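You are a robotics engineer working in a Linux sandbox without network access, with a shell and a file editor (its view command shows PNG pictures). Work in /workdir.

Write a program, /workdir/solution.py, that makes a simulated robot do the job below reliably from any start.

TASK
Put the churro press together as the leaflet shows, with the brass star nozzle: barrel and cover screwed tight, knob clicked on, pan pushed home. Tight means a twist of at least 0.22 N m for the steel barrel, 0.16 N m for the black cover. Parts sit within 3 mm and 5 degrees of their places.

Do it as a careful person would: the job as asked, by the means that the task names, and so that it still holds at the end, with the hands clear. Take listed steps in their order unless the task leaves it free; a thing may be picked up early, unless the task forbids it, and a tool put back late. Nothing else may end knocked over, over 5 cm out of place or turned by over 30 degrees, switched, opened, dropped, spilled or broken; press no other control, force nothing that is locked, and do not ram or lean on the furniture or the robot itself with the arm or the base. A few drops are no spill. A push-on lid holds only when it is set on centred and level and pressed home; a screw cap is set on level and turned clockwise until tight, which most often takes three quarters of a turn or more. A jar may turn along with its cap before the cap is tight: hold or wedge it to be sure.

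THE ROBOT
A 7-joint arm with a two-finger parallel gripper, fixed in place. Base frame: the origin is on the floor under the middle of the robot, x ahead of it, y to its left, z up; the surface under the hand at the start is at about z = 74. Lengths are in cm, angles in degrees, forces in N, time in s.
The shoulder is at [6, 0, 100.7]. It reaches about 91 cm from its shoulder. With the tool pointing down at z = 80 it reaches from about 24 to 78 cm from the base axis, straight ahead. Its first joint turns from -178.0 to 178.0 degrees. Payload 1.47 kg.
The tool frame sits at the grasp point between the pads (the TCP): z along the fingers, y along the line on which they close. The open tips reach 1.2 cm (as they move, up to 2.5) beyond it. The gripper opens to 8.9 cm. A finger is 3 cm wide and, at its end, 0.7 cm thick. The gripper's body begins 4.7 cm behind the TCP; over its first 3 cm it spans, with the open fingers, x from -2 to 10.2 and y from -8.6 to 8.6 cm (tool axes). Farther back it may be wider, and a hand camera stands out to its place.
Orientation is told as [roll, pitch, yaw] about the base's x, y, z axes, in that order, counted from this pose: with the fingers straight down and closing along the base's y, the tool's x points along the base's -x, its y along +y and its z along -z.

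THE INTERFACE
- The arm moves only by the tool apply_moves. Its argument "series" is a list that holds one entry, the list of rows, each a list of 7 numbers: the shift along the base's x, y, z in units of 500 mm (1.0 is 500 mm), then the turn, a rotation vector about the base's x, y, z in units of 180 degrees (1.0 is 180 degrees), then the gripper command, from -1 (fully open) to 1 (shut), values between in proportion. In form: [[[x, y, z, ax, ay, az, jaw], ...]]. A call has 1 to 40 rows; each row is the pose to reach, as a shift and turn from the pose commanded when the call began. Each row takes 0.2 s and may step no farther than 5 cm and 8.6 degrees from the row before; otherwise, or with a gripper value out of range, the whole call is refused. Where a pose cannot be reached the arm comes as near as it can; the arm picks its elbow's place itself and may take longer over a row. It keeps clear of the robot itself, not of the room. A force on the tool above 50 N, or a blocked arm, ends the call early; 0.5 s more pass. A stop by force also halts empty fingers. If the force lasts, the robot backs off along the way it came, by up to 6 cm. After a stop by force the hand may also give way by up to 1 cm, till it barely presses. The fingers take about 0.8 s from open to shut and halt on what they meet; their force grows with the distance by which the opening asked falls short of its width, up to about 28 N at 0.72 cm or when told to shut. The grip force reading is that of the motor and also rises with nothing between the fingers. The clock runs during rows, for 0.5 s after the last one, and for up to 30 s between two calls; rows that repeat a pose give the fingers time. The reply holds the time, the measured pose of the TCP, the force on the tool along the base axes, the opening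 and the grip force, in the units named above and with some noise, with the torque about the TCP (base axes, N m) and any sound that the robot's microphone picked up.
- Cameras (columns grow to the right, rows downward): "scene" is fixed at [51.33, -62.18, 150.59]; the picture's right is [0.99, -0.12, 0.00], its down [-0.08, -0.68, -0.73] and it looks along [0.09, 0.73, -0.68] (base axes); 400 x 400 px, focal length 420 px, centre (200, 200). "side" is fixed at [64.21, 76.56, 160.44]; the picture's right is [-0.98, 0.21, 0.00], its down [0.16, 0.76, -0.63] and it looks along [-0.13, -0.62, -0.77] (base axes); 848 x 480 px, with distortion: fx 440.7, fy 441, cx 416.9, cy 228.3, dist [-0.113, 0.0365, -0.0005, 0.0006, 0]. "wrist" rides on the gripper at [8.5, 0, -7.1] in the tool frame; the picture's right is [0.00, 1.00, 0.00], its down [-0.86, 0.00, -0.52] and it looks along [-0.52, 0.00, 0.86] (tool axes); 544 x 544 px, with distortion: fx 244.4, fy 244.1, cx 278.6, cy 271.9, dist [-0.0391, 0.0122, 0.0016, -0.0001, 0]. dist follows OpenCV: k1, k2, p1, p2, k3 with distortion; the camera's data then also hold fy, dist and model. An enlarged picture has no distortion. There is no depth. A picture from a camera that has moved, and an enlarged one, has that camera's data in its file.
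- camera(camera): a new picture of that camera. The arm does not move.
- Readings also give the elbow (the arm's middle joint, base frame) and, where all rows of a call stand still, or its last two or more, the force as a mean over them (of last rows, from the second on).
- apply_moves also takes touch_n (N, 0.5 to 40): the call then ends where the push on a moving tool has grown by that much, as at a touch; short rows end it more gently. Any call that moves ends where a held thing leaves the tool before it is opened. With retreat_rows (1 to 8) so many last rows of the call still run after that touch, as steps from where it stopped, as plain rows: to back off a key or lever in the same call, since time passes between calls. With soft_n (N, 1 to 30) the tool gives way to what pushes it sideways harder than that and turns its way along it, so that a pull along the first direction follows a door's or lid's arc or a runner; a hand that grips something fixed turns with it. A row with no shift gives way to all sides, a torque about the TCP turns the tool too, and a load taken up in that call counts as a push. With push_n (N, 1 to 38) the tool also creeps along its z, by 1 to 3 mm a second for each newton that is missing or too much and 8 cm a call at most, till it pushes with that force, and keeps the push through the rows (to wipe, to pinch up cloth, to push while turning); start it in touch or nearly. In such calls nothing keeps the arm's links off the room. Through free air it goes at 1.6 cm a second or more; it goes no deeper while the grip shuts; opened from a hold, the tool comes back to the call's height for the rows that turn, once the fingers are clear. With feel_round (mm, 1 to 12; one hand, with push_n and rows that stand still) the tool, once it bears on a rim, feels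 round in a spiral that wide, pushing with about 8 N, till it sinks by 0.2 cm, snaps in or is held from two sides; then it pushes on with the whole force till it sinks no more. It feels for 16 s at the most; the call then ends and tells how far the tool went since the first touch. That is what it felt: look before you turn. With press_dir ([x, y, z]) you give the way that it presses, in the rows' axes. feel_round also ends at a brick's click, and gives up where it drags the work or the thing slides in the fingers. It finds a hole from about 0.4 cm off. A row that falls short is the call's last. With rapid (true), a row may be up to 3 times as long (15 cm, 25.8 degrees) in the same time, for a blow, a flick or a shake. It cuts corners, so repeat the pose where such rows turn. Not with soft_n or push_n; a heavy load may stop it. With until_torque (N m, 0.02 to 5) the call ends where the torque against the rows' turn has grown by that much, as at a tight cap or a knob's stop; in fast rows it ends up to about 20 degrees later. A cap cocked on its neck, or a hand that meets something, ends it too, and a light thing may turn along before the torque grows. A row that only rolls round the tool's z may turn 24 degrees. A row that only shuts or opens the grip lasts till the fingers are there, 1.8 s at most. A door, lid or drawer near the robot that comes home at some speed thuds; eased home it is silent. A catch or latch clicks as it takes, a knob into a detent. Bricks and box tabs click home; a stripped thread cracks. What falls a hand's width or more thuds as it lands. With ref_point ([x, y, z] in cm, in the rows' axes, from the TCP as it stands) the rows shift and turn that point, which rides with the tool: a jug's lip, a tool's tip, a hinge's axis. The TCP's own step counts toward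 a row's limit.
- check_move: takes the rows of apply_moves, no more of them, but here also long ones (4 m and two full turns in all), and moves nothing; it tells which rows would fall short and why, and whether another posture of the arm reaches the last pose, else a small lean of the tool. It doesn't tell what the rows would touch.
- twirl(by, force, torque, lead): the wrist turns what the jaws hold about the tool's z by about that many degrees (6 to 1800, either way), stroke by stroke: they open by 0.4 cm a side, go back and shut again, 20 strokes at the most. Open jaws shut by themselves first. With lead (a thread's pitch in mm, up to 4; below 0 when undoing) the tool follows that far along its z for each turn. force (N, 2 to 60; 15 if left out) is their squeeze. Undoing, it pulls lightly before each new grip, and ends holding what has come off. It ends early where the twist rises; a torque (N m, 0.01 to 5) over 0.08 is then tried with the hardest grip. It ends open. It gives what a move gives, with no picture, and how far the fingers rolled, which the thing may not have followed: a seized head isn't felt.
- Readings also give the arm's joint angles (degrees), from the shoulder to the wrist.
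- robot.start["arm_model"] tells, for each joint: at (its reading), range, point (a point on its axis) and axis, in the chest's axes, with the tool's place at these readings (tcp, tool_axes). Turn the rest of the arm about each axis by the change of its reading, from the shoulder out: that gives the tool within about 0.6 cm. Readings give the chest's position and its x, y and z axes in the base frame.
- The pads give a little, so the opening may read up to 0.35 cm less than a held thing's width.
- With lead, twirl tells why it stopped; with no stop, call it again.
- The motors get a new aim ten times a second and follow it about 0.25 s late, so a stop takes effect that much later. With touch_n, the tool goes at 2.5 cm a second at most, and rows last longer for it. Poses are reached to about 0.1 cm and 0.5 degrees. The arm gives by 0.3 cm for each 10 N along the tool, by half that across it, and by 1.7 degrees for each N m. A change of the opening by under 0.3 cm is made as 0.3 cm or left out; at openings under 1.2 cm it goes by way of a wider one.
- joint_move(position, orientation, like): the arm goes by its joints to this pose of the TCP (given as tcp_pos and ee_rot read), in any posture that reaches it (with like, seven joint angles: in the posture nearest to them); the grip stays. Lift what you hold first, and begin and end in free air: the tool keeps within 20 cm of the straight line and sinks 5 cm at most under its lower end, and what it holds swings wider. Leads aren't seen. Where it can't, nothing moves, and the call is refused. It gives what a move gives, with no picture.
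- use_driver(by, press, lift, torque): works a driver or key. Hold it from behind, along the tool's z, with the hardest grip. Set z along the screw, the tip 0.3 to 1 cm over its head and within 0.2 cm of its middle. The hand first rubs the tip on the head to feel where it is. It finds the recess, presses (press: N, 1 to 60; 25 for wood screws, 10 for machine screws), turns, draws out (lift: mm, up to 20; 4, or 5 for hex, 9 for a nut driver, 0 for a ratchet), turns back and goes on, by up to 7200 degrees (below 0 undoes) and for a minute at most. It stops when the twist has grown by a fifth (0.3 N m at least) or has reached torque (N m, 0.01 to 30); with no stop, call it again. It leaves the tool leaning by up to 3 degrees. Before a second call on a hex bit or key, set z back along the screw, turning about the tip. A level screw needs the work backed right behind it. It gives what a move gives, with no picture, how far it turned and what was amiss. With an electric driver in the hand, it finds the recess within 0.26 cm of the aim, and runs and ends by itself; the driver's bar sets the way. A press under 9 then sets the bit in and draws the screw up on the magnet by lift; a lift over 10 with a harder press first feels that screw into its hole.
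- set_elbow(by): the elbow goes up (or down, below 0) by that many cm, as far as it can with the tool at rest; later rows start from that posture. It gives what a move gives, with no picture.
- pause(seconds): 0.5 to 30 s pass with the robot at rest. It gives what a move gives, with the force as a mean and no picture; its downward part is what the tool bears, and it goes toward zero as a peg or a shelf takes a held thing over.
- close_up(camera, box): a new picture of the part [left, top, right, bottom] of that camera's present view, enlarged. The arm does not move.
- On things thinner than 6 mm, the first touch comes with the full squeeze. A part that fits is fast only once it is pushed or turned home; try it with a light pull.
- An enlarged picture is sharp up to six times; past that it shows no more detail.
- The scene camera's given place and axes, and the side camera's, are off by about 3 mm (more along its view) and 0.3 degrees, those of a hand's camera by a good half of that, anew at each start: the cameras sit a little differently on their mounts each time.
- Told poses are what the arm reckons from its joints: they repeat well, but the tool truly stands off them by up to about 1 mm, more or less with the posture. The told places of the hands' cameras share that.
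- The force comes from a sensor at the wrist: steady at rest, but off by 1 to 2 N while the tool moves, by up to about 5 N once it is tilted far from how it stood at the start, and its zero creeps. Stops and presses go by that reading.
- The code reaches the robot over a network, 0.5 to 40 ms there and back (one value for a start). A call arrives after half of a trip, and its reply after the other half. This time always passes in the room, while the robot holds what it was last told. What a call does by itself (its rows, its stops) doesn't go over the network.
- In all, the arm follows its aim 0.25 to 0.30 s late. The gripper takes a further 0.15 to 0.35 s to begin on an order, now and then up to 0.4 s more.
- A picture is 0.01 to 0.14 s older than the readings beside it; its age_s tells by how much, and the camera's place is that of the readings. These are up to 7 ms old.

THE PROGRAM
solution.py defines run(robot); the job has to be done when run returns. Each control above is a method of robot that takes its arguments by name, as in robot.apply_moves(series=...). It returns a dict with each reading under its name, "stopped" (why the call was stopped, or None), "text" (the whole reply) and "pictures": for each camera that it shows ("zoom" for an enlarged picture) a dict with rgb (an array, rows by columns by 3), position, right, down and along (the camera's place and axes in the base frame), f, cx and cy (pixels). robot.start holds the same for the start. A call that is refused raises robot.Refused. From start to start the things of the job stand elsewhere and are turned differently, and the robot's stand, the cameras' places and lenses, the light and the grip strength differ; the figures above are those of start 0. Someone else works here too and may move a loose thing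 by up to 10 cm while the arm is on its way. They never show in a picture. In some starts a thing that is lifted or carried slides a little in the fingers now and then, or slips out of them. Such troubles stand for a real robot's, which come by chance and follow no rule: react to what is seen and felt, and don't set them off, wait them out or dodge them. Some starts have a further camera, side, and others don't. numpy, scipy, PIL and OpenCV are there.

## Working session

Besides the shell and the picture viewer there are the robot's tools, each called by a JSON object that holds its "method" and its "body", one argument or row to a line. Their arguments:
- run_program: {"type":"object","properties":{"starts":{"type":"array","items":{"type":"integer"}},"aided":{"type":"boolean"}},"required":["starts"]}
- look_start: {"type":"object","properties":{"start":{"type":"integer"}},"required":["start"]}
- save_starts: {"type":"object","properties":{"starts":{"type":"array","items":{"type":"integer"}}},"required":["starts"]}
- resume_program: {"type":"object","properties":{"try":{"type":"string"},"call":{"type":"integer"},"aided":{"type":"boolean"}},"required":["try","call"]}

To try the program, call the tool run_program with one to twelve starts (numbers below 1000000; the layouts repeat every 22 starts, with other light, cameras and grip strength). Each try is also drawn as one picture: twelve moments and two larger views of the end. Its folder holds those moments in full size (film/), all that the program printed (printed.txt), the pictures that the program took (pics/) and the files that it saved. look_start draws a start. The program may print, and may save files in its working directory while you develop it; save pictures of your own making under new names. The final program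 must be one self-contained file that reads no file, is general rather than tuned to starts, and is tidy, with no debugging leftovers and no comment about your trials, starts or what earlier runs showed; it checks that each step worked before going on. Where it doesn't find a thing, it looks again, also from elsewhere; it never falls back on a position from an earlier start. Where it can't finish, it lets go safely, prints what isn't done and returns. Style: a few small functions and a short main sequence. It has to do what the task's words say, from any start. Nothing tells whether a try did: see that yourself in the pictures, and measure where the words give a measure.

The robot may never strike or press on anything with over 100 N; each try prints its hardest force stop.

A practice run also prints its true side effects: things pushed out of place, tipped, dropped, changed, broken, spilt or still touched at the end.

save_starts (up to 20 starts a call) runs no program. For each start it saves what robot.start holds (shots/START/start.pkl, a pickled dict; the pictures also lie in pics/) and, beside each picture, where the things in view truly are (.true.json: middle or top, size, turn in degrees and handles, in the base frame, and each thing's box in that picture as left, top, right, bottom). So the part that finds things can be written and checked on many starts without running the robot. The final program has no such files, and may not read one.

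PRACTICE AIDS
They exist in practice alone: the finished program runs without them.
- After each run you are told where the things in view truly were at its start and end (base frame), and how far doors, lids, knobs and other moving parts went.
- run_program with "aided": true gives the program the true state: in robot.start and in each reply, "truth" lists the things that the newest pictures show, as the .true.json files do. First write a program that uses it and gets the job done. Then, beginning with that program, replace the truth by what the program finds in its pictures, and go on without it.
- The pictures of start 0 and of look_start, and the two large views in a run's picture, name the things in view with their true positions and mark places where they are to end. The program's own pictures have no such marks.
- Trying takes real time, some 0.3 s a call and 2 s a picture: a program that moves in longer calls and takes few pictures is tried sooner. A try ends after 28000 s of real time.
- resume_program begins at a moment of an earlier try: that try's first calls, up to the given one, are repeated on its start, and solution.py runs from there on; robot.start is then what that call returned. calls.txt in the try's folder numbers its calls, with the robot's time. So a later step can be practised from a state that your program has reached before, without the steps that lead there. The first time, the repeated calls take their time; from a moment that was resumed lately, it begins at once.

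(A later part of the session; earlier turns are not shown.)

```bash
cd /workdir && cat src/d_vision.py src/e_scene.py
```

```text
# ---------------------------------------------------------------- pictures

# How far a pose may be off: shifts and turns.
LEVEL = (0.5, 0.5, 0.001, 0.01, 0.01, 10)
ASKEW = (0.5, 0.5, 0.2, 3, 3, 10)
FREE = (0.5, 0.5, 0.5, 0.01, 0.01, 0.01)
IN_HAND = (0.3, 0.1, 0.3, 2, 4, 1)
ANYHOW = (1, 1, 1, 15, 15, 15)
NEARLY = (0.2, 0.2, 0.2, 3, 3, 3)


class View:
    """A picture without distortion, with the camera's true place and the solids that may hide a thing in it."""

    def __init__(self, image, camera, focal, centre, white, screens=None):
        self.image, self.camera, self.focal, self.centre, self.white = image, camera, focal, centre, white
        self.eye, self.size, self.tones = camera[:3, 3], np.array(image.shape[1::-1]), {}
        self.screens = screens

    @classmethod
    def of(cls, picture, mount_error, white=None):
        image, focal = picture["rgb"].astype(np.float32), picture["f"]
        centre = np.array([picture["cx"], picture["cy"]]) - 0.5
        if picture.get("dist") is not None:
            lens = np.array([[focal, 0, centre[0]], [0, picture["fy"], centre[1]], [0, 0, 1]])
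            plain = np.array([[focal, 0, centre[0]], [0, focal, centre[1]], [0, 0, 1]])
            image = cv2.undistort(image, lens, np.array(picture["dist"]), None, plain)
        camera = shift(*picture["position"])
        camera[:3, :3] = Rotation.from_matrix(np.c_[picture["right"], picture["down"], picture["along"]]).as_matrix()
        return cls(image, camera @ mount_error, focal, centre, white)

    def project(self, points):
        local = (points - self.eye) @ self.camera[:3, :3]
        return self.centre + self.focal * local[..., :2] / np.maximum(local[..., 2:], 0.1)

    def on_level(self, pixels, level):
        flat = (np.asarray(pixels) - self.centre) / self.focal
        rays = flat @ self.camera[:3, :2].T + self.camera[:3, 2]
        return self.eye + rays * (level - self.eye[2]) / np.minimum(rays[..., 2:], -0.01)

    def scale_at(self, point):
        """Pixels to the cm."""
        return self.focal / max((point - self.eye) @ self.camera[:3, 2], 1.0)

    def sees(self, points):
        pixels = self.project(points)
        inside = ((pixels > 2) & (pixels < self.size - 3)).all(-1)
        return inside & ~self.screens.hide(points, self.eye) if self.screens else inside

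    def behind(self, placed):
        view = copy.copy(self)
        view.screens = Solids(placed) if placed else None
        return view

    def reduced(self, point, scale):
        """The picture at no more than about so many pixels to the cm at a point; its grain keeps the sharpest edges."""
        factor = scale / self.scale_at(point)
        if factor > 0.8:
            return self
        weighted = self.grain * np.abs(self.grain) ** 3
        image, grain = (cv2.resize(layers, None, fx=factor, fy=factor, interpolation=cv2.INTER_AREA)
                        for layers in (self.image, np.dstack([weighted.real, weighted.imag, np.abs(self.grain) ** 3])))
        view = View(image, self.camera, self.focal * factor, (self.centre + 0.5) * factor - 0.5, self.white, self.screens)
        view.grain = (grain[..., 0] + 1j * grain[..., 1]) / (grain[..., 2] + 1e-9)
        return view

    @cached_property
    def colours(self):
        red, green, blue = np.moveaxis(np.log(cv2.GaussianBlur(self.image, (0, 0), 0.7) + 4), -1, 0)
        return np.stack([red - green, blue - green, (red + green + blue) / 3], -1)

    def likeness(self, tone):
        if tone not in self.tones:
            self.tones[tone] = np.exp(-0.5 * np.square(np.square((self.colours - self.white - tone[0]) / tone[1])).sum(-1))
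        return self.tones[tone]

    def covered(self, placed):
        """Mask of the pixels that some placed blocks fill."""
        mask = np.zeros(self.size[::-1], np.uint8)
        for pose, blocks in placed:
            for block in blocks:
                points = carry(pose, skin([block], 0.4 * max(block[3:])))
                points = points[(points - self.eye) @ self.camera[:3, 2] > 1]
                if len(points) > 2:
                    cv2.fillConvexPoly(mask, cv2.convexHull(np.int32(self.project(points))), 1)
        return cv2.dilate(mask, np.ones((5, 5), np.uint8)) > 0

    @cached_property
    def grain(self):
        """Edges as complex numbers: the angle is twice that of the gradient, the size nears 1 where it is clear."""
        logs = np.log(cv2.GaussianBlur(self.image, (0, 0), 0.7) + 15)
        slopes = (cv2.Sobel(logs, -1, 1, 0) + 1j * cv2.Sobel(logs, -1, 0, 1)) / 8
        return (slopes ** 2).mean(-1) / ((np.abs(slopes) ** 2).mean(-1) + 0.03 ** 2)

    def outline(self, shape, pose):
        """A shape's edge points in view, their pixels, the normals there, and the share that is in view."""
        points, along = shape.edges(carry(inverse(pose), self.eye), self.scale_at(pose[:3, 3]) > 36)
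        seen = self.sees(carry(pose, points))
        pixels, onward = (self.project(carry(pose, (points + step * along)[seen])) for step in (0, 0.01))
        return points[seen], pixels, unit(onward - pixels)[:, ::-1] * [1, -1], seen.sum() / max(len(seen), 1)

    def nearest_edges(self, pixels, normals, reach):
        """How far along its normal the best edge lies from each pixel, and how clear it is."""
        steps = np.arange(-reach - 2, reach + 2.1, 0.5)
        lines = pixels[:, None] + steps[:, None] * normals[:, None]
        sideways = normals[:, None, ::-1] * [1, -1]
        profiles = np.mean([cv2.remap(self.image, np.float32(lines + s * sideways), None, cv2.INTER_LINEAR,
                                      borderMode=cv2.BORDER_REPLICATE) for s in (-2, -1, 0, 1, 2)], 0)
        slopes = np.linalg.norm(gaussian_filter1d(profiles, 2, axis=1, order=1), axis=2)
        before, here, after = slopes[:, 3:-5], slopes[:, 4:-4], slopes[:, 5:-3]
        merit = np.sqrt(here) * np.exp(-(steps[4:-4] / reach) ** 2) * (here > before) * (here >= after)
        peak = np.arange(len(pixels)), merit.argmax(1)
        between = (after - before)[peak] / (np.abs(2 * here - before - after)[peak] + 1e-6)
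        contrast = (merit[peak] > 0) * here[peak] / (0.006 * (profiles.mean((1, 2)) + 40))
        return steps[4:-4][peak[1]] + 0.25 * np.clip(between, -1, 1), contrast ** 2 / (1 + contrast ** 2)


def sum_over(field, pixels, weights, reach):
    """Weighted mean of a field at some pixels, for every shift of them within the reach."""
    windows = sliding_window_view(np.pad(field, reach), (2 * reach + 1,) * 2)
    columns, rows = np.int32(pixels + 0.5).T
    return np.real(np.tensordot(weights, windows[rows, columns], 1)) / len(pixels)


def score_map(view, shape, pose, reach):
    """How well edges and colour agree with a pose, for every shift of its picture by up to so many pixels."""
    _, pixels, normals, share = view.outline(shape, pose)
    faces = carry(pose, shape.faces[shape.shows(shape.faces, carry(inverse(pose), view.eye))])
    faces = view.project(faces[view.sees(faces)])
    if share < 0.3 or len(faces) < 3 or len(pixels) < 10:
        return np.zeros((2 * reach + 1,) * 2)
    edges = sum_over(view.grain, pixels, (normals @ [1, -1j]) ** 2, reach)
    return edges * (0.3 + 0.7 * sum_over(view.likeness(shape.tone), faces, np.ones(len(faces)), reach)) * min(1, share + 0.3)


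def match(view, shape, pose, reach):
    """Shift a pose, by up to the reach, to where edges and colour agree best; gives (score, pose).

    The shift is level, unless the camera looks almost level itself.
    """
    middle = carry(pose, shape.middle)
    reach = int(reach * view.scale_at(middle))
    scores = score_map(view, shape, pose, reach)
    peak = (np.array(np.unravel_index(scores.argmax(), scores.shape))[::-1] - reach) * scores.any()
    if unit(view.eye - middle)[2] < 0.4:
        return scores.max(), shift(*view.camera[:3, :2] @ peak / view.scale_at(middle)) @ pose
    return scores.max(), shift(*view.on_level(view.project(middle) + peak, middle[2]) - middle) @ pose


def match_in_space(views, shape, pose, reach):
    """Shift a pose any way, by up to the reach, to where several views agree best; gives (score, pose)."""
    middle, scores = carry(pose, shape.middle), 0.0
    steps = np.linspace(-reach, reach, 3 + 2 * int(reach * views[0].scale_at(middle)))
    shifts = np.stack(np.meshgrid(steps, steps, steps), -1).reshape(-1, 3)
    for view in views:
        columns, rows = np.int32(np.round(view.project(middle + shifts) - view.project(middle))).T
        pixels = np.abs([columns, rows]).max()
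        scores += score_map(view, shape, pose, pixels)[rows + pixels, columns + pixels] / len(views)
    scores *= shape.lowest(pose) + shifts[:, 2] > TABLE - 0.3 - 0.1 * shape.span
    return scores.max(), shift(*shifts[scores.argmax()]) @ pose


def refine(views, shape, pose, doubt, reach=0.25, axes=np.eye(3)):
    """Fit a pose to the edges in some views; doubt bounds its shift and turn along the axes. Gives (agreement, pose)."""
    middle, first = carry(pose, shape.middle), pose
    scale, change = views[0].scale_at(middle), np.zeros(6)

    def changed(by):
        return shift(*axes @ by[:3]) @ about(middle, turn(axes @ by[3:])) @ first

    def misses(by):
        moved = changed(by)
        found = np.vstack([view.project(carry(moved, points)) for view, (points, *_) in outlines])
        return ((found - pixels) * normals).sum(1) - offsets

    for width in np.geomspace(max(reach * scale, 3), 2.5, 5):
        outlines = [(view, outline) for view in views if len((outline := view.outline(shape, pose))[0]) >= 15]
        if not outlines:
            return 0.0, pose
        pixels, normals = (np.vstack([outline[i] for _, outline in outlines]) for i in (1, 2))
        offsets, clear = np.hstack([view.nearest_edges(*outline[1:3], round(width)) for view, outline in outlines])
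        slopes = np.array([misses(change + step) - misses(change) for step in 0.01 * np.eye(6)]).T / 0.01
        for narrowing in (0.6, 0.4, 0.3, 0.3):
            miss = misses(change)
            weights = clear / (1 + (miss / (narrowing * width)) ** 2) ** 2 * 30 / len(miss) / (0.3 * width) ** 2
            normal = slopes.T * weights @ slopes + np.diag(1 / np.square(doubt))
            change = change - np.linalg.solve(normal, slopes.T @ (weights * miss) + change / np.square(doubt))
        pose = changed(change)
    return np.mean(clear * (np.abs(misses(change)) < max(1.2, 0.03 * scale))) / shape.clarity, pose


def likely_spots(view, shape, allowed, count):
    """Places where a shape's colour and edges gather."""
    size = 0.6 * shape.span * view.scale_at(view.on_level(view.centre, TABLE))
    tone = view.likeness(shape.tone) * allowed
    evidence = cv2.GaussianBlur(np.float32(tone), (0, 0), size / 2)
    evidence *= cv2.GaussianBlur(np.float32(np.abs(view.grain) * tone), (0, 0), size / 2)
    floor = max(0.002, 0.05 * evidence.max())
    for _ in range(count):
        _, peak, _, spot = cv2.minMaxLoc(evidence)
        if peak < floor:
            return
        cv2.circle(evidence, spot, int(2 * size), 0, -1)
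        yield view.on_level(spot, TABLE + min(shape.height / 2, 2.5))


def ways_to_lie(shape):
    for lean in shape.leans:
        period = 360 if lean % 180 else 1 if shape.round else 180
        for yaw in range(0, period, 15 if shape.span > 4 else 30):
            yield lean, yaw


def detect(view, shape, spot, level_at):
    """The best way in which a thing can lie flat near a spot; gives (score, pose)."""
    found, plain = [], view.behind(None)
    guesses = [match(plain, shape, shape.resting(*spot[:2], level_at(spot), *way), 1 + 0.6 * shape.span)
               for way in ways_to_lie(shape)]
    for pose in foremost(guesses, 4):
        middle = carry(pose, shape.middle)
        settled = view.on_level(view.project(middle), middle[2] + level_at(middle) - shape.lowest(pose))
        pose = match(view, shape, shift(*settled - middle) @ pose, 1.0)[1]
        pose = refine([view], shape, pose, LEVEL, 0.6)[1]
        found.append((match(view, shape, pose, 0.15)[0] * (1 if tilt(pose) < 5 else 0.9), pose))
    return best(found)


def all_ways(shape):
    """Turns of a shape about its middle, spread evenly over all that differ."""
    step = 15 if shape.round else 18
    for lean, spin in itertools.product(range(0, 91 if shape.two_faced else 181, step), range(0, 1 if shape.round else 180, step)):
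        for yaw in np.linspace(0, 360, 1 + int(360 / step * np.sin(np.radians(lean))), endpoint=False):
            yield turn(UP, yaw) @ turn(Y, lean) @ turn(UP, spin) @ shift(*-shape.middle)


def unlike(shape, poses, count):
    """The first so many of some poses that are turned clearly apart."""
    kept = []
    for pose in poses:
        if all(pose[:, 2] @ other[:, 2] < 0.93 or not shape.round and abs(pose[:, 0] @ other[:, 0]) < 0.93 for other in kept):
            kept.append(pose)
            if len(kept) == count:
                break
    return kept


def weigh(views, coarse, shape, pose):
    """Fit a pose to each view by itself; gives the weight of the evidence, the score and the mean pose."""
    fits = [refine([view], shape, pose, NEARLY, 0.15) for view in views]
    scores = shape.clarity * np.array([agreement * match(view, shape, fit, 0.1)[0] for view, (agreement, fit) in zip(coarse, fits)])
    counts = np.array([len(view.outline(shape, pose)[0]) for view in views]) + 1
    weights = np.square(scores) + 1e-9
    moves = [np.r_[carry(fit - pose, shape.middle), turn_between(pose, fit)] for _, fit in fits]
    move = np.average(moves, 0, weights)
    pose = shift(*move[:3]) @ about(carry(pose, shape.middle), turn(move[3:])) @ pose
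    scores *= np.exp(-min(shape.lowest(pose) - TABLE + 0.3, 0) ** 2 / 0.5)
    return scores @ counts ** 0.4, np.average(scores, weights=counts), pose


def recognise(views, shape, spot):
    """How a thing lies near a spot, any way up and at any height, from views from several sides; gives (score, pose)."""
    rough = [view.reduced(spot, 16 / shape.span).behind(None) for view in views]
    coarse = [view.reduced(spot, 30 / shape.span ** 0.5) for view in views]
    guesses, found = [match_in_space(rough, shape, shift(*spot) @ way, 2 + 0.3 * shape.span) for way in all_ways(shape)], []
    for pose in unlike(shape, foremost(guesses, None), 20):
        pose = refine(views, shape, pose, ANYHOW, 0.12 * shape.span)[1]
        pose = match_in_space(coarse, shape, pose, 0.2 * shape.span)[1]
        found.append(weigh(views, coarse, shape, refine(coarse, shape, pose, ANYHOW, 0.06 * shape.span)[1]))
    nearby = [best(found)[2] @ about(shape.middle, turn((x, y, 0), 2.5)) for x in range(-2, 3) for y in range(-2, 3)]
    for pose in foremost([match_in_space(coarse, shape, pose, 0.7) for pose in nearby], 4):
        found.append(weigh(views, coarse, shape, pose))
    return best(found)[1:]


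def table_colour(view):
    """The colour of the table in an overview: that of its bluer pixels."""
    colours = view.colours[:view.size[1] // 2].reshape(-1, 3)
    blueness = colours[:, 1] - colours[:, 0]
    return np.median(colours[blueness > np.percentile(blueness, 95) - 0.15], axis=0)


def table_corners(view):
    """The pixels at the corners of the stretch of table that an overview shows."""
    bare = cv2.morphologyEx(np.uint8(view.likeness(BARE) > 0.5), cv2.MORPH_OPEN, np.ones((7, 7), np.uint8))
    patches = cv2.findContours(bare, cv2.RETR_EXTERNAL, cv2.CHAIN_APPROX_SIMPLE)[0]
    return cv2.convexHull(max(patches, key=cv2.contourArea))[:, 0] if patches else np.int32([view.centre])


def table_mask(view):
    return cv2.fillConvexPoly(np.zeros(view.size[::-1], np.uint8), table_corners(view), 1) > 0


def leaflet_foot(view):
    """The long straight border between table and paper; gives (score, pose of its middle)."""
    ahead, across = np.meshgrid(np.arange(65, 110, 0.25), np.arange(-60, 60, 0.5), indexing="ij")
    grid, found = np.stack([ahead, across, np.full_like(ahead, TABLE)], -1), []
    for yaw in range(-30, 31):
        turned = about((85, 0, 0), turn(UP, yaw))
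        pixels = np.float32(view.project(carry(turned, grid)))
        bare, paper = (cv2.blur(cv2.remap(np.float32(view.likeness(tone)), pixels, None, cv2.INTER_LINEAR), (1, 4))
                       for tone in (BARE, PAPER))
        border = cv2.blur(np.roll(bare, 2, axis=0) * np.roll(paper, -2, axis=0), (2 * LEAFLET_WIDTH, 1))
        found.append((border.max(), turned @ shift(*grid[np.unravel_index(border.argmax(), border.shape)])))
    return best(found)
# ---------------------------------------------------------------- what is where

OVERVIEWS = [(50, 32), (72, 7), (50, -18)]
MORE_OVERVIEWS = [(68, -25), (68, 38), (42, 5), (58, 10), (42, -30), (42, 45)]
FAINT, FAIR = 0.18, 0.28  # scores of a match
ROUGH, SURE, EXACT = 0.62, 0.78, 0.86  # agreements of a fit
SLIDE = 4.5  # how far a part may slide in the fingers


class Scene:
    """The things as last seen, and the looking that keeps them up to date."""

    def __init__(self, arm):
        self.arm = arm
        self.mount_error, self.white, self.view = np.eye(4), None, None
        self.table = self.stand = self.leaflet = None
        self.loose, self.fitted = {}, {}
        self.held = self.in_hand = self.plan = None
        self.handled, self.shunned = set(), []

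    def placed(self, but=()):
        """Every known thing that is not in the hand, as (pose, blocks)."""
        things = {**self.loose, **self.fitted}
        placed = [(pose, SHAPES[name].blocks) for name, pose in things.items() if name not in but]
        if self.stand is not None:
            pieces = {"stand": (self.stand, STAND), "plate": (self.stand @ shift(PLATE_MIDDLE), PLATE.blocks)}
            placed += [piece for name, piece in pieces.items() if name not in but]
        if self.leaflet is not None:
            placed.append((self.leaflet, LEAFLET))
        return placed

    def hand(self):
        return [(self.arm.pose, PALM + finger_blocks(self.arm.gap))]

    def screens(self, name):
        """What may hide a thing from the camera."""
        held = [(self.arm.pose @ self.in_hand, SHAPES[self.held].blocks)] if self.held not in (None, name) else []
        return self.hand() + held + self.placed((name,))

    def level_at(self, point):
        if self.stand is not None:
            x, y, _ = carry(inverse(self.stand), point)
            if abs(x - PLATE_MIDDLE) < 9 and abs(y) < 7:
                return TABLE + PLATE_TOP
        return TABLE

    def laid_flat(self, name, pose):
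        """The nearest pose in which a thing lies flat on the table or the plate, and how far that is."""
        shape, middle = SHAPES[name], carry(pose, SHAPES[name].middle)
        lean = min(shape.leans, key=lambda lean: abs(lean - tilt(pose)))
        flat = turn(unit(np.cross(UP, pose[:3, 2])), lean - tilt(pose)) @ shift(*-middle) @ pose
        flat = shift(*middle[:2], self.level_at(middle) - shape.lowest(flat)) @ flat
        return flat, np.linalg.norm(carry(flat - pose, shape.skin), axis=1).max()

    def inside_table(self, point):
        return cv2.pointPolygonTest(self.table, (float(point[0]), float(point[1])), True)

    def picture(self):
        picture = self.arm.ask("camera", camera="wrist")["pictures"]["wrist"]
        view = View.of(picture, self.mount_error, self.white)
        if self.white is None:
            self.white = view.white = table_colour(view)
        return view

    def close_up(self, name, points, margin):
        """An enlarged picture of a thing, that holds some points."""
        pixels = self.arm.wrist_pixels(np.vstack([points + margin * way for way in (X, -X, Y, -Y)]))
        size = self.arm.picture_size
        half = np.clip(np.ptp(pixels, axis=0).max() / 2, size / 12, size / 2)
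        middle = np.clip((pixels.min(0) + pixels.max(0)) / 2, half, size - half)
        picture = self.arm.ask("close_up", camera="wrist", box=[int(value) for value in (*middle - half, *middle + half)])
        self.view = View.of(picture["pictures"]["zoom"], self.mount_error, self.white).behind(self.screens(name))
        return self.view

    def measure(self, name, shape, pose, doubt, reach=1.0, axes=np.eye(3)):
        """Fit a shape that is within the reach of a pose to a close-up; gives (agreement, pose)."""
        view = self.close_up(name, carry(pose, shape.skin), reach)
        coarse = view.reduced(carry(pose, shape.middle), 40 / shape.span ** 0.5)
        matched = match(coarse, shape, pose, reach)[1]
        guesses = refine([coarse], shape, matched, doubt, 0.3, axes)[1], matched, pose
        return best(refine([view], shape, guess, doubt, 0.1, axes) for guess in guesses)

    def measure_slid(self):
        """Fit the held part, which may have slid down between the pads and swung there; gives (agreement, pose)."""
        shape, tool = SHAPES[self.held], self.arm.pose
        pose, down = tool @ self.in_hand, unit(tool[2, 1] * tool[:3, 1] - UP)
        view = self.close_up(self.held, np.vstack([carry(pose, shape.skin) + slide * down for slide in (0, SLIDE)]), 0.5)
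        coarse = view.reduced(carry(pose, shape.middle), 40 / shape.span ** 0.5)
        guesses = [shift(*slide * down) @ about(tool[:3, 3], turn(tool[:3, 1], swing)) @ pose
                   for slide in np.arange(0, SLIDE, 0.4) for swing in range(-20, 21, 10)]
        guesses = foremost([match(coarse, shape, guess, 0.3) for guess in guesses], 5)
        guesses = [refine([coarse], shape, guess, IN_HAND, 0.4, tool[:3, :3])[1] for guess in guesses]
        return best(refine([view], shape, guess, IN_HAND, 0.1, tool[:3, :3]) for guess in guesses)

    def inspect(self, name, pose):
        """Tell from a close-up how a thing lies flat near a pose; gives (score, pose)."""
        shape, middle = SHAPES[name], carry(pose, SHAPES[name].middle)
        view = self.close_up(name, carry(pose, shape.skin), 2.5)
        coarse = view.reduced(middle, 30 / shape.span ** 0.5)
        agreement, pose = refine([view], shape, detect(coarse, shape, middle, self.level_at)[1], LEVEL, 0.2)
        return agreement * shape.clarity * match(coarse, shape, pose, 0.2)[0] * self.has_room(name, pose), pose

    def has_room(self, name, pose):
        """Whether a thing could lie flat in a pose, being neither in nor on top of another thing."""
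        points = carry(pose, SHAPES[name].skin)
        points[:, 2] = SHAPES[name].lowest(pose) + 0.9
        return np.mean(Solids(FURNITURE + self.placed((name,))).distance(points) < -0.05) < 0.3

    def search(self, view, name, anywhere=False):
        """Guesses, as (score, pose), of where a thing lies in an overview: apart from the known things, or anywhere."""
        shape, others = SHAPES[name], view.hand + self.placed((name,))
        allowed = table_mask(view) & ~view.covered(view.hand if anywhere else others)
        guesses = [detect(view.behind(others), shape, spot, self.level_at) for spot in likely_spots(view, shape, allowed, 4)]
        guesses = [(score * (1 if self.has_room(name, pose) else 0.5 * anywhere), pose) for score, pose in guesses]
        return sorted((guess for guess in guesses if guess[0]), key=lambda guess: -guess[0])[:2]

    def take_stock(self, views, names):
        """Find things in some overviews; the surest claims its place first."""
        guesses = {name: self.best_guess(views, name) for name in names}
        while guesses:
            name = max(guesses, key=lambda key: guesses[key][0])
            score, pose = guesses.pop(name)
            if score < FAIR:
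                return
            self.loose[name] = pose
            taken = Solids([(pose, SHAPES[name].blocks)])
            for other, (_, guess) in guesses.items():
                if guess is not None and taken.distance(carry(guess, SHAPES[other].skin)).min() < 0:
                    guesses[other] = self.best_guess(views, other)

    def best_guess(self, views, name):
        guesses = [pose for view in views for _, pose in self.search(view, name)]
        return best((self.support(views, name, pose) or 0.0, pose) for pose in guesses)

    def support(self, views, name, pose):
        """How well the overviews that show a pose bear it out; None if none shows it."""
        views = [view.behind(view.hand + self.placed((name,))) for view in views]
        scores = [match(view, SHAPES[name], pose, 0.6)[0] for view in views if view.outline(SHAPES[name], pose)[3] > 0.6]
        return np.mean(scores) if scores else None

    def refresh(self, view):
        """Look for the things that are missing, or that an overview does not show where they were."""
        doubted = {name: pose for name, pose in self.loose.items() if (self.support([view], name, pose) or 1) < FAINT}
        self.loose = {name: pose for name, pose in self.loose.items() if name not in doubted}
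        self.take_stock([view], [name for name in SHAPES if name not in (*self.loose, *self.fitted)])
        self.loose |= {name: pose for name, pose in doubted.items() if name not in self.loose and self.has_room(name, pose)}

    def overview(self):
        view = self.picture().behind(self.hand())
        view.hand = self.hand()
        return view

    def find_fixtures(self, views):
        """Find the stand, the table and the leaflet in some overviews; tells whether the stand was there."""
        found = []
        for view in views:
            for spot in likely_spots(view, PLATE, table_mask(view), 2):
                score, plate = detect(view, PLATE, spot, lambda _: TABLE)
                for yaw in (0, 180):
                    stand = shift(*plate[:2, 3], TABLE) @ turn(UP, heading(plate[:, 0]) + yaw) @ shift(-PLATE_MIDDLE)
                    found.append((score * match(view, BOSS, stand @ shift(z=BOSS_TOP - BOSS.height), 0.8)[0], stand))
        if best(found)[0] < FAIR ** 2:
            return False
        self.stand = best(found)[1]
        self.table = cv2.convexHull(np.float32(np.vstack([view.on_level(table_corners(view), TABLE)[:, :2] for view in views])))
        score, foot = best(leaflet_foot(view) for view in views)
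        self.leaflet = foot @ turn(Y, LEAFLET_LEAN) if score > 0.15 else None
        return True
```

```bash
cd /workdir && cat src/f_plan.py src/g_moves.py
```

```text
# ---------------------------------------------------------------- planning

PAD_POINTS = list(itertools.product((0, -0.5, 0.5, -1, 1), (1.5, 0.95, 0.7, 0.45, 0.25)))
LINK_RADIUS = 4.6
HOVER = 4.0  # over the table, before a part is set down
PUSH = 5.0  # how far a part is pushed that cannot be taken


@dataclass(frozen=True)
class Plan:
    """Take a part from the start pose to the goal pose, with the tool at the hold in the part's own frame."""
    cost: float
    hold: np.ndarray = None
    opening: float = 0.0
    start: np.ndarray = None
    goal: np.ndarray = None
    final: bool = False


@cache
def holds(name):
    """The ways to hold a part, as (cost, grip, hold, opening), the firmest first."""
    part, shape, found = PARTS[name], SHAPES[name], []
    surface = np.vstack([shape.faces, *(corner[0] for corner in shape.corners)])
    for (rank, grip), lean, (aside, depth) in itertools.product(enumerate(part.grips), part.leans, PAD_POINTS):
        hold = shift(*grip) @ tool_axes(0, lean) @ shift(-aside, 0, depth - tip_reach(part.width))
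        if Solids([(hold, PALM + finger_blocks(part.width + 0.3))]).room(surface) > 0.03:
            cost = 0.1 * rank + 0.6 * abs(aside) + 0.7 / depth
            found += [(cost, grip, hold, part.width + 1.6), (cost + 0.8, grip, hold, part.width + 0.8)]
    return sorted(found, key=lambda way: way[0])


class Site:
    """A pose of a part, and how well the hand can work there."""

    def __init__(self, scene, name, poses, final=False):
        part, self.kinematics, self.shunned = PARTS[name], scene.arm.kinematics, scene.shunned
        self.width, self.poses, self.steepest = part.width, np.array(poses), 55 if final else 85
        self.before = shift(*approach(scene, name)) if final else shift(z=HOVER)
        supports = ["plate"] * (scene.level_at(poses[0][:3, 3]) > TABLE)
        supports += ["stand", *scene.fitted] * (final or SHAPES[name].lowest(poses[0]) > TABLE + 4)
        self.solids = Solids(FURNITURE + scene.placed((name,)))
        self.neighbours = Solids([(shift(z=-1000), PLATE.blocks)] + scene.placed((name, *supports)))

    def cheapest(self, hold, opening, bound):
        """The cheapest of the poses for a hold, as (cost, pose), if one costs less than the bound."""
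        tools, choice = self.poses @ hold, None
        costs = self.rough_costs(tools, opening, bound)
        for index in np.argsort(costs):
            if costs[index] >= bound:
                break
            if (cost := costs[index] + self.closer_cost(tools[index], opening, bound - costs[index])) < bound:
                bound, choice = cost, self.poses[index]
        return bound, choice

    def rough_costs(self, tools, opening, bound):
        slack = np.minimum(self.kinematics.slack(self.before @ tools), self.kinematics.slack(tools))
        lean = np.degrees(np.arccos(np.clip(-tools[:, 2, 2], -1, 1)))
        outward = (unit(np.cross(tools[:, :3, 1], -UP)) * unit(tools[:, :3, 3] * [1, 1, 0])).sum(1)
        costs = (lean / 35) ** 2 + (tools[:, 2, 1] / 0.2) ** 2 + 0.4 * (1 - outward) + 0.5 / np.maximum(slack, 0.1)
        costs += 5 * np.minimum(unit(CAMERA) @ tools[:, 2, :3].T - 0.3, 0) ** 2
        for tool in self.shunned:
            costs += 1.5 * (np.abs(tools - tool) < [0.4, 0.4, 0.4, 2]).all((1, 2))
        costs[(slack < 0.4) | (lean > self.steepest) | (costs > bound)] = np.inf
        fair = np.flatnonzero(np.isfinite(costs))
        if len(fair):
            tips = [(x, side * (gap / 2 + out), tip_reach(gap), 1) for gap, out in ((self.width, 0), (opening, 0.7))
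                    for side in (-1, 1) for x in (-PAD, 0, PAD)]
            points = (tools[fair] @ np.transpose(tips)).transpose(0, 2, 1)[..., :3].reshape(-1, 3)
            costs[fair[self.solids.distance(points).reshape(len(fair), -1).min(1) < 0.11]] = np.inf
        return costs

    def closer_cost(self, tool, opening, bound):
        fingers, cost = carry(tool, finger_skin(opening)), 0.0
        for solids, points, least, ample in ((self.neighbours, fingers, 0.2, 1.5), (self.solids, fingers, 0.11, 0.11),
                                             (self.solids, carry(tool, HAND_SKIN), 0.4, 2.5)):
            room = min(solids.room(points - back * tool[:3, 2], ample) for back in (0, 3, 6))
            cost += 0.7 / max(room, least) - 0.7 / ample
            if room < least or cost > bound:
                return np.inf
        postures = [self.kinematics.solve(pose) for pose in (tool, self.before @ tool)]
        if any(joints is None for joints in postures) or np.abs(postures[0] - postures[1]).max() > 45:
            return np.inf
        if self.solids.room(self.kinematics.links(postures[0])[1], 10) < LINK_RADIUS + 1:
            return np.inf
        return cost + max(((joints[3:] / [160, 120, 110, 160]) ** [24, 2, 4, 6]).sum() + np.exp(-(joints[5] / 12) ** 2)
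                          for joints in postures)


def approach(scene, name):
    """From a part's place to where it is held just before it goes in."""
    return 0.3 * UP - PAN_RUN * scene.stand[:3, 0] if name == "pan" else (PARTS[name].entry - PARTS[name].seat + 0.3) * UP


def spun(name, pose):
    """The poses in which a part looks the same."""
    return [pose @ turn(UP, yaw) for yaw in range(0, 360, 15 if SHAPES[name].round else 180)]


def free_spot(scene, name, near):
    """A place on the table within easy reach, well away from other things."""
    spots = np.array([(x, y, TABLE + 1) for x in range(38, 64, 2) for y in range(-40, 45, 2)
                      if 42 < np.hypot(x, y) < 64 and scene.inside_table((x, y)) > 5 + SHAPES[name].span])
    if not len(spots):
        raise Setback("no free spot on the table")
    room = np.minimum(Solids(scene.placed((name,))).distance(spots), 8 + SHAPES[name].span)
    way = np.linalg.norm(spots - near[:3, 3], axis=1) + np.linalg.norm(spots - scene.stand[:3, 3], axis=1)
    return spots[np.argmax(room - 0.04 * way - 0.2 * np.abs(np.hypot(*spots.T[:2]) - 54)), :2]


def handy_poses(name, spot, lean):
    """Poses on a spot from which a part is easy to take again: the pan endwise, no part with its top far away."""
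    yaws = (-15, 0, 15, 165, 180, 195) if name == "pan" else range(75, 286, 15) if lean % 180 else range(0, 360, 15)
    level = TABLE + 0.9 * (lean in PARTS[name].halfway)
    return [SHAPES[name].resting(*spot, level, lean, heading(spot) + yaw) @ turn(UP, roll)
            for yaw in yaws for roll in ((0, 180) if lean % 180 else (0,))]


def on_press(scene, name, height):
    return scene.stand @ shift(PAN_HOME if name == "pan" else 0, 0, height)


def make_plan(scene, name, detour):
    """The best next move of a part: to its place, or at the cost of a detour to where and how it is easier to take.

    With no cost for a detour, the part is only to be moved aside. Where it cannot be taken, the plan has no hold.
    """
    part, shape, lying = PARTS[name], SHAPES[name], scene.loose[name]
    spot, plan = free_spot(scene, name, lying), Plan(detour + 45)
    goals = [(0, spun(name, on_press(scene, name, part.seat)), True)] if detour else []
    goals += [(detour + 12 * np.ceil(lean / 100) + lean / 30, handy_poses(name, spot, lean), False)
              for lean in (*shape.leans, *part.halfway) if lean < tilt(lying) + 20]
    for extra, poses, final in goals:
        sources = {grip: Site(scene, name, [pose @ about(grip, turn(X, roll)) for pose in spun(name, lying)
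                                            for roll in ((0,) if final else part.rolls)]) for grip in part.grips}
        target = Site(scene, name, poses, final)
        for cost, grip, hold, opening in holds(name):
            if extra + cost > plan.cost:
                break
            if final and part.twist and np.abs(hold[:2, 2:]).max() > 0.01:
                continue
            left = plan.cost - extra - cost
            if np.isfinite(target.rough_costs(target.poses @ hold, opening, left)).any():
                taking, start = sources[grip].cheapest(hold, opening, left)
                putting, goal = target.cheapest(hold, opening, left - taking) if start is not None else (0, None)
                if goal is not None:
                    plan = Plan(extra + cost + taking + putting, hold, opening, start, goal, final)
    return plan


def finger_behind(body, point, way, axes):
    """The pose in which the shut fingers reach down to a point's level, just short of a body that lies ahead."""
    fingers = carry(axes, finger_skin(0.0))
    tool = shift(*point - fingers[fingers[:, 2] < fingers[:, 2].min() + 0.05].mean(0)) @ axes
    for back in np.arange(0, 12, 0.4):
        if body.room(carry(tool, finger_skin(0.0)) - back * way) > 0.6:
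            return shift(*-back * way) @ tool if back else None
    return None


def make_push(scene, name):
    """Poses of the tool between which its shut fingers push a part to where it has more room or is easier to reach."""
    shape, lying, choices = SHAPES[name], scene.loose[name], []
    site, body, points = Site(scene, name, [lying]), Solids([(lying, shape.blocks)]), carry(lying, shape.skin)
    site.width, foot = 0.0, np.r_[carry(lying, shape.middle)[:2], shape.lowest(lying)]
    for yaw in range(0, 360, 30):
        way, aside = turn(UP, yaw)[:3, :2].T
        rooms = [site.neighbours.room(points + step * way) for step in np.linspace(0, PUSH, 5)]
        if min(rooms) > min(rooms[0] - 0.2, 0.3):
            gain = rooms[-1] + np.subtract(*((np.hypot(*(foot + step * way)[:2]) - 55) ** 2 / 40 for step in (0, PUSH)))
            choices += [(abs(off) + height - 2 * gain + (lean / 35) ** 2, foot + off * shape.span * aside + height * UP,
                         way, tool_axes(turned, lean))
                        for off in (0, -0.6, 0.6) for height in (0.3, 0.9) for turned in range(0, 360, 45) for lean in (0, 30, 55)]
    bound, push = np.inf, None
    for cost, point, way, axes in sorted(choices, key=lambda choice: choice[0]):
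        if cost < bound and (start := finger_behind(body, point, way, axes)) is not None:
            tools = np.array([shift(*step * way) @ start for step in (0, PUSH / 2, PUSH)])
            cost += site.rough_costs(tools, 0.0, 20).max()
            if cost < bound and (cost := cost + max(site.closer_cost(tool, 0.0, 20) for tool in tools)) < bound:
                bound, push = cost, tools[::2]
    return push


def hemmed_in(scene, name):
    """Whether the press, as it will stand when a part's turn comes, leaves no good way to take that part."""
    earlier, later = list(itertools.takewhile(lambda other: other != name, PARTS)), copy.copy(scene)
    if name not in scene.loose or distance(scene.loose[name], scene.stand) > 18:
        return False
    later.fitted = {other: on_press(scene, other, PARTS[other].home) for other in earlier}
    later.loose = {other: pose for other, pose in scene.loose.items() if other not in earlier}
    return make_plan(later, name, 0).cost > make_plan(scene, name, 0).cost + 3
# ---------------------------------------------------------------- moving about

STRAY = 10  # how far a loose thing may have been moved unseen
SIDES = [(0, 22), (0, -22), (60, 22), (-60, 22), (60, -22), (-60, -22), (0, -40), (140, 50), (-140, 50), (90, 45), (-90, 45)]


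def drawn_in(kinematics, tool):
    """The tool's pose, as much nearer to the robot as the reach demands."""
    nearer = (shift(*-by * unit(tool[:3, 3] * [1, 1, 0])) @ tool for by in np.arange(0, 50, 0.5))
    return next((pose for pose in nearer if kinematics.slack(pose) > 0.7), tool)


def raised(kinematics, tool, height):
    return drawn_in(kinematics, shift(z=height - tool[2, 3]) @ tool) if height > tool[2, 3] else tool


def straightened(kinematics, start, end, splits):
    """Postures from one to another, with more in between that keep the tool on an even course."""
    if not splits:
        return [start, end]
    poses = np.array([kinematics.forward(joints)[0] for joints in (start, end, (start + end) / 2)])
    first, last, middle = Rotation.from_matrix(poses[:, :3, :3]).as_quat()
    wanted = (poses[0] + poses[1]) / 2
    wanted[:2, 3] = unit(unit(poses[:2, :2, 3]).sum(0)) * np.hypot(*poses[:2, :2, 3].T).mean()
    wanted[:3, :3] = Rotation.from_quat(first * np.sign(first @ middle) + last * np.sign(last @ middle)).as_matrix()
    if (half := kinematics.solve(wanted, (start + end) / 2)) is None:
        return [start, end]
    return straightened(kinematics, start, half, splits - 1) + straightened(kinematics, half, end, splits - 1)[1:]


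def way_is_clear(scene, postures, solids, least, ample):
    """Whether hand, load and arm keep their distance along some postures; near the ends less will do."""
    arm, rooms, places = scene.arm, [], []
    points = np.vstack([HAND_SKIN, finger_skin(round(arm.gap, 1))] +
                       ([carry(scene.in_hand, SHAPES[scene.held].skin)] if scene.held else []))
    for start, end in zip(postures, postures[1:]):
        for joints in np.linspace(start, end, 3 + int(np.abs(end - start).max() / 3)):
            tool, balls = arm.kinematics.links(joints)
            rooms.append(min(solids.room(carry(tool, points)), solids.room(balls, 10) - LINK_RADIUS))
            places.append(tool[:3, 3])
            if rooms[-1] < least:
                return False
    needs = [0.7 * rooms[i] - 0.1 + 0.15 * np.linalg.norm(np.array(places) - places[i], axis=1) for i in (0, -1)]
    return (rooms >= np.minimum(np.minimum(*needs), ample)).all()


def clear_leg(scene, start, end, *room):
    ways = (straightened(scene.arm.kinematics, start, end, splits) for splits in range(3))
    return next((way[1:] for way in ways if way_is_clear(scene, way, *room)), None)


def maybe_taken(scene):
    """The room that loose parts may take up by now: anywhere near where they were seen, or anywhere at all."""
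    unseen = max([3] + [SHAPES[name].height for name in PARTS if name not in (*scene.loose, *scene.fitted, scene.held)])
    placed = [(shift(z=unseen) @ pose, blocks) for pose, blocks in FURNITURE]
    for name in PARTS.keys() & scene.loose.keys():
        x, y, z = carry(scene.loose[name], SHAPES[name].skin).T
        placed.append((shift(x.mean(), y.mean()), [drum(STRAY + np.hypot(np.ptp(x), np.ptp(y)) / 2, TABLE, z.max())]))
    return placed


def route(scene, tool, ample=3.5):
    """Postures that lead to a pose, no higher than it takes to clear what is in between."""
    arm, kinematics = scene.arm, scene.arm.kinematics
    near = Solids(FURNITURE + scene.placed()), -2, 0.6 * ample
    far = Solids(maybe_taken(scene) + scene.placed()), 0.5, ample
    if (goal := kinematics.solve(tool)) is None:
        return None
    for height in (TABLE, *range(82, 125, 3)):
        up, over = raised(kinematics, arm.pose, height), raised(kinematics, tool, height)
        way = [arm.joints, arm.joints if distance(up, arm.pose) < 0.01 else kinematics.solve(up, arm.joints),
               kinematics.solve(over, goal), goal]
        if any(joints is None for joints in way):
            continue
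        legs = zip(way, way[1:], (near, far if distance(up, over) > 10 else near, near))
        legs = [clear_leg(scene, start, end, *room) for start, end, room in legs if np.abs(end - start).max() > 0.1]
        if all(legs):
            return sum(legs, []) or [goal]
    return route(scene, tool, ample - 1.2) if ample > 2 else None


def travel(scene, tool):
    """Go to a pose in free air, or as near to it as the arm reaches."""
    if (postures := route(scene, drawn_in(scene.arm.kinematics, tool))) is None:
        raise Setback("no clear way for the arm")
    scene.arm.follow(postures)


def viewpoint(point, far, yaw, slant=0.0):
    """The tool's pose with the camera that far from a point, looking down at it and back by the slant."""
    axes = tool_axes(yaw, CAMERA_LEAN - slant)
    return shift(*point + far * carry(axes @ turn(Y, -CAMERA_LEAN), -UP)) @ axes @ shift(*-CAMERA)


def each_view(scene, tools):
    """Go to each of some poses of the tool in turn, leaving out those that the arm has no room for or no way to."""
    for tool in tools:
        postures = route(scene, tool) if np.hypot(*tool[:2, 3]) > 30 else None
        if postures is not None and way_is_clear(scene, postures[-1:] * 2, Solids(FURNITURE + scene.placed()), 2, 0):
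            scene.arm.follow(postures)
            yield tool


def overviews(scene, places):
    tools = [viewpoint(np.array([x, y, TABLE]), 42, heading([x - 6, y])) for x, y in places]
    return (scene.overview() for _ in each_view(scene, tools))


def sides(scene, name, point, far):
    """Go to poses from which the camera sees a thing from different sides, the least hidden first."""
    tools = [viewpoint(point, far, heading(point) + aside, slant) for aside, slant in SIDES]
    others, around = Solids(scene.placed((name,))), point + 0.6 * SHAPES[name].radius * np.array([X, -X, Y, -Y, UP])
    return each_view(scene, sorted(tools, key=lambda tool: others.hide(around, carry(tool, CAMERA)).sum()))


def survey(scene):
    """Find the stand, the leaflet and the loose things, looking from more places while one is missing."""
    views, names = [], [name for name in SHAPES if name not in scene.fitted]
    for places in (OVERVIEWS, MORE_OVERVIEWS[:3], MORE_OVERVIEWS[3:]):
        views += overviews(scene, places)
        if scene.stand is not None or scene.find_fixtures(views):
            scene.loose = {}
            scene.take_stock(views, names)
            if len(scene.loose) == len(names):
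                return
    if scene.stand is None:
        raise Setback("the stand is nowhere to be seen")


def confirm(scene, name):
    """Look at a part and its neighbours from close by; tells whether it lies flat about where it is thought to."""
    known = scene.loose[name]
    for _ in itertools.islice(sides(scene, name, carry(known, SHAPES[name].middle), 30), 2):
        scene.refresh(scene.overview())
        score, pose = scene.inspect(name, scene.loose.get(name, known))
        if score > FAIR:
            scene.loose[name] = pose
            return True
    return False


def study(scene, name, spot):
    """Tell how a part lies near a spot, from close-ups from three sides; gives (score, pose)."""
    views = []
    for _ in itertools.islice(sides(scene, name, spot, 30), 3):
        if not views:
            scene.arm.grip(FULL_GAP)
            scene.refresh(scene.overview())
        views.append(scene.close_up(name, spot[None], SHAPES[name].span + 3))
    return recognise(views, SHAPES[name], spot) if len(views) > 1 else (0.0, None)


def clues(scene, name):
    """Spots where a part may lie, the likelier first."""
    shape, faint = SHAPES[name], []
    press = carry(scene.stand, [(0, 0, PARTS[name].seat + shape.height / 2), (0, 0, 2), (0, -3.5, 7.5), (0, 3.5, 7.5)])
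    last = scene.arm.pose[:3, 3]
    if name in scene.loose:
        yield (last := carry(scene.loose[name], shape.middle))
    if np.hypot(*(last - press[0])[:2]) < 3:
        yield press[0]
    for view in overviews(scene, sorted(OVERVIEWS + MORE_OVERVIEWS, key=lambda place: np.hypot(*(place - last[:2])))):
        for anywhere in (False, True):
            guesses = [(score, carry(pose, shape.middle)) for score, pose in scene.search(view, name, anywhere)]
            yield from (spot for score, spot in guesses if score > FAIR)
            faint += guesses
    yield from press
    yield from foremost(faint, 12)


def locate(scene, name):
    """Make sure where and how a part lies; search the table and the press for it if need be."""
    if name in scene.loose and name not in scene.handled and confirm(scene, name):
        return
    tried, found = [], []
    for spot in clues(scene, name):
        if all(np.linalg.norm(spot - other) > 1.5 for other in tried):
            tried.append(spot)
            found.append(study(scene, name, spot))
            if best(found)[0] > FAIR:
                break
    score, pose = best(found)
    if score < 0.75 * FAIR:
        scene.loose = {}
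        raise Setback(f"the {name} is nowhere to be seen")
    if scene.laid_flat(name, pose)[1] > 0.3:
        for _ in itertools.islice(sides(scene, name, carry(pose, SHAPES[name].middle), 17), 1):
            pose = best([(SURE, pose), scene.measure(name, SHAPES[name], pose, ASKEW, 0.5)])[1]
    flat, off = scene.laid_flat(name, pose)
    scene.loose[name] = flat if off < 0.3 else shift(z=max(0, TABLE - SHAPES[name].lowest(pose))) @ pose


def calibrate(scene):
    """Find how the camera sits on its mount, and where the boss is, from views of the boss from near and far."""
    boss, rows, sights = scene.stand @ shift(z=BOSS_TOP), [0.25 * np.eye(8)[2:]], [np.zeros(6)]
    point, bearing = boss[:3, 3], heading(boss[:, 3])
    near = [shift(*point) @ tool_axes(bearing + yaw) @ shift(x, y, -5) for yaw, x, y in ((-80, -5, 2), (0, 0, 0), (80, -5, -2))]
    for _ in each_view(scene, near + [viewpoint(point, 30, bearing + 50, 22), viewpoint(point, 30, bearing, -22)]):
        agreement, seen = scene.measure("stand", BORE, boss, FREE)
        if agreement > EXACT:
            axes, ray = scene.view.camera[:3, :3], seen[:3, 3] - scene.view.eye
            weights = np.eye(3) - (1 - 4 / np.linalg.norm(ray)) * np.outer(unit(ray), unit(ray))
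            rows.append(weights @ np.c_[np.eye(3)[:, :2], -axes, -np.radians(np.cross(axes.T, ray).T)])
            sights.append(weights @ (seen[:3, 3] - point[2] * UP))
    if len(sights) < 5:
        scene.stand = None
        raise Setback("the boss is not clear to see")
    fit = np.linalg.lstsq(np.vstack(rows), np.hstack(sights), rcond=None)[0]
    scene.stand[:2, 3] = fit[:2]
    scene.mount_error = scene.mount_error @ shift(*fit[2:5]) @ turn(fit[5:])
```

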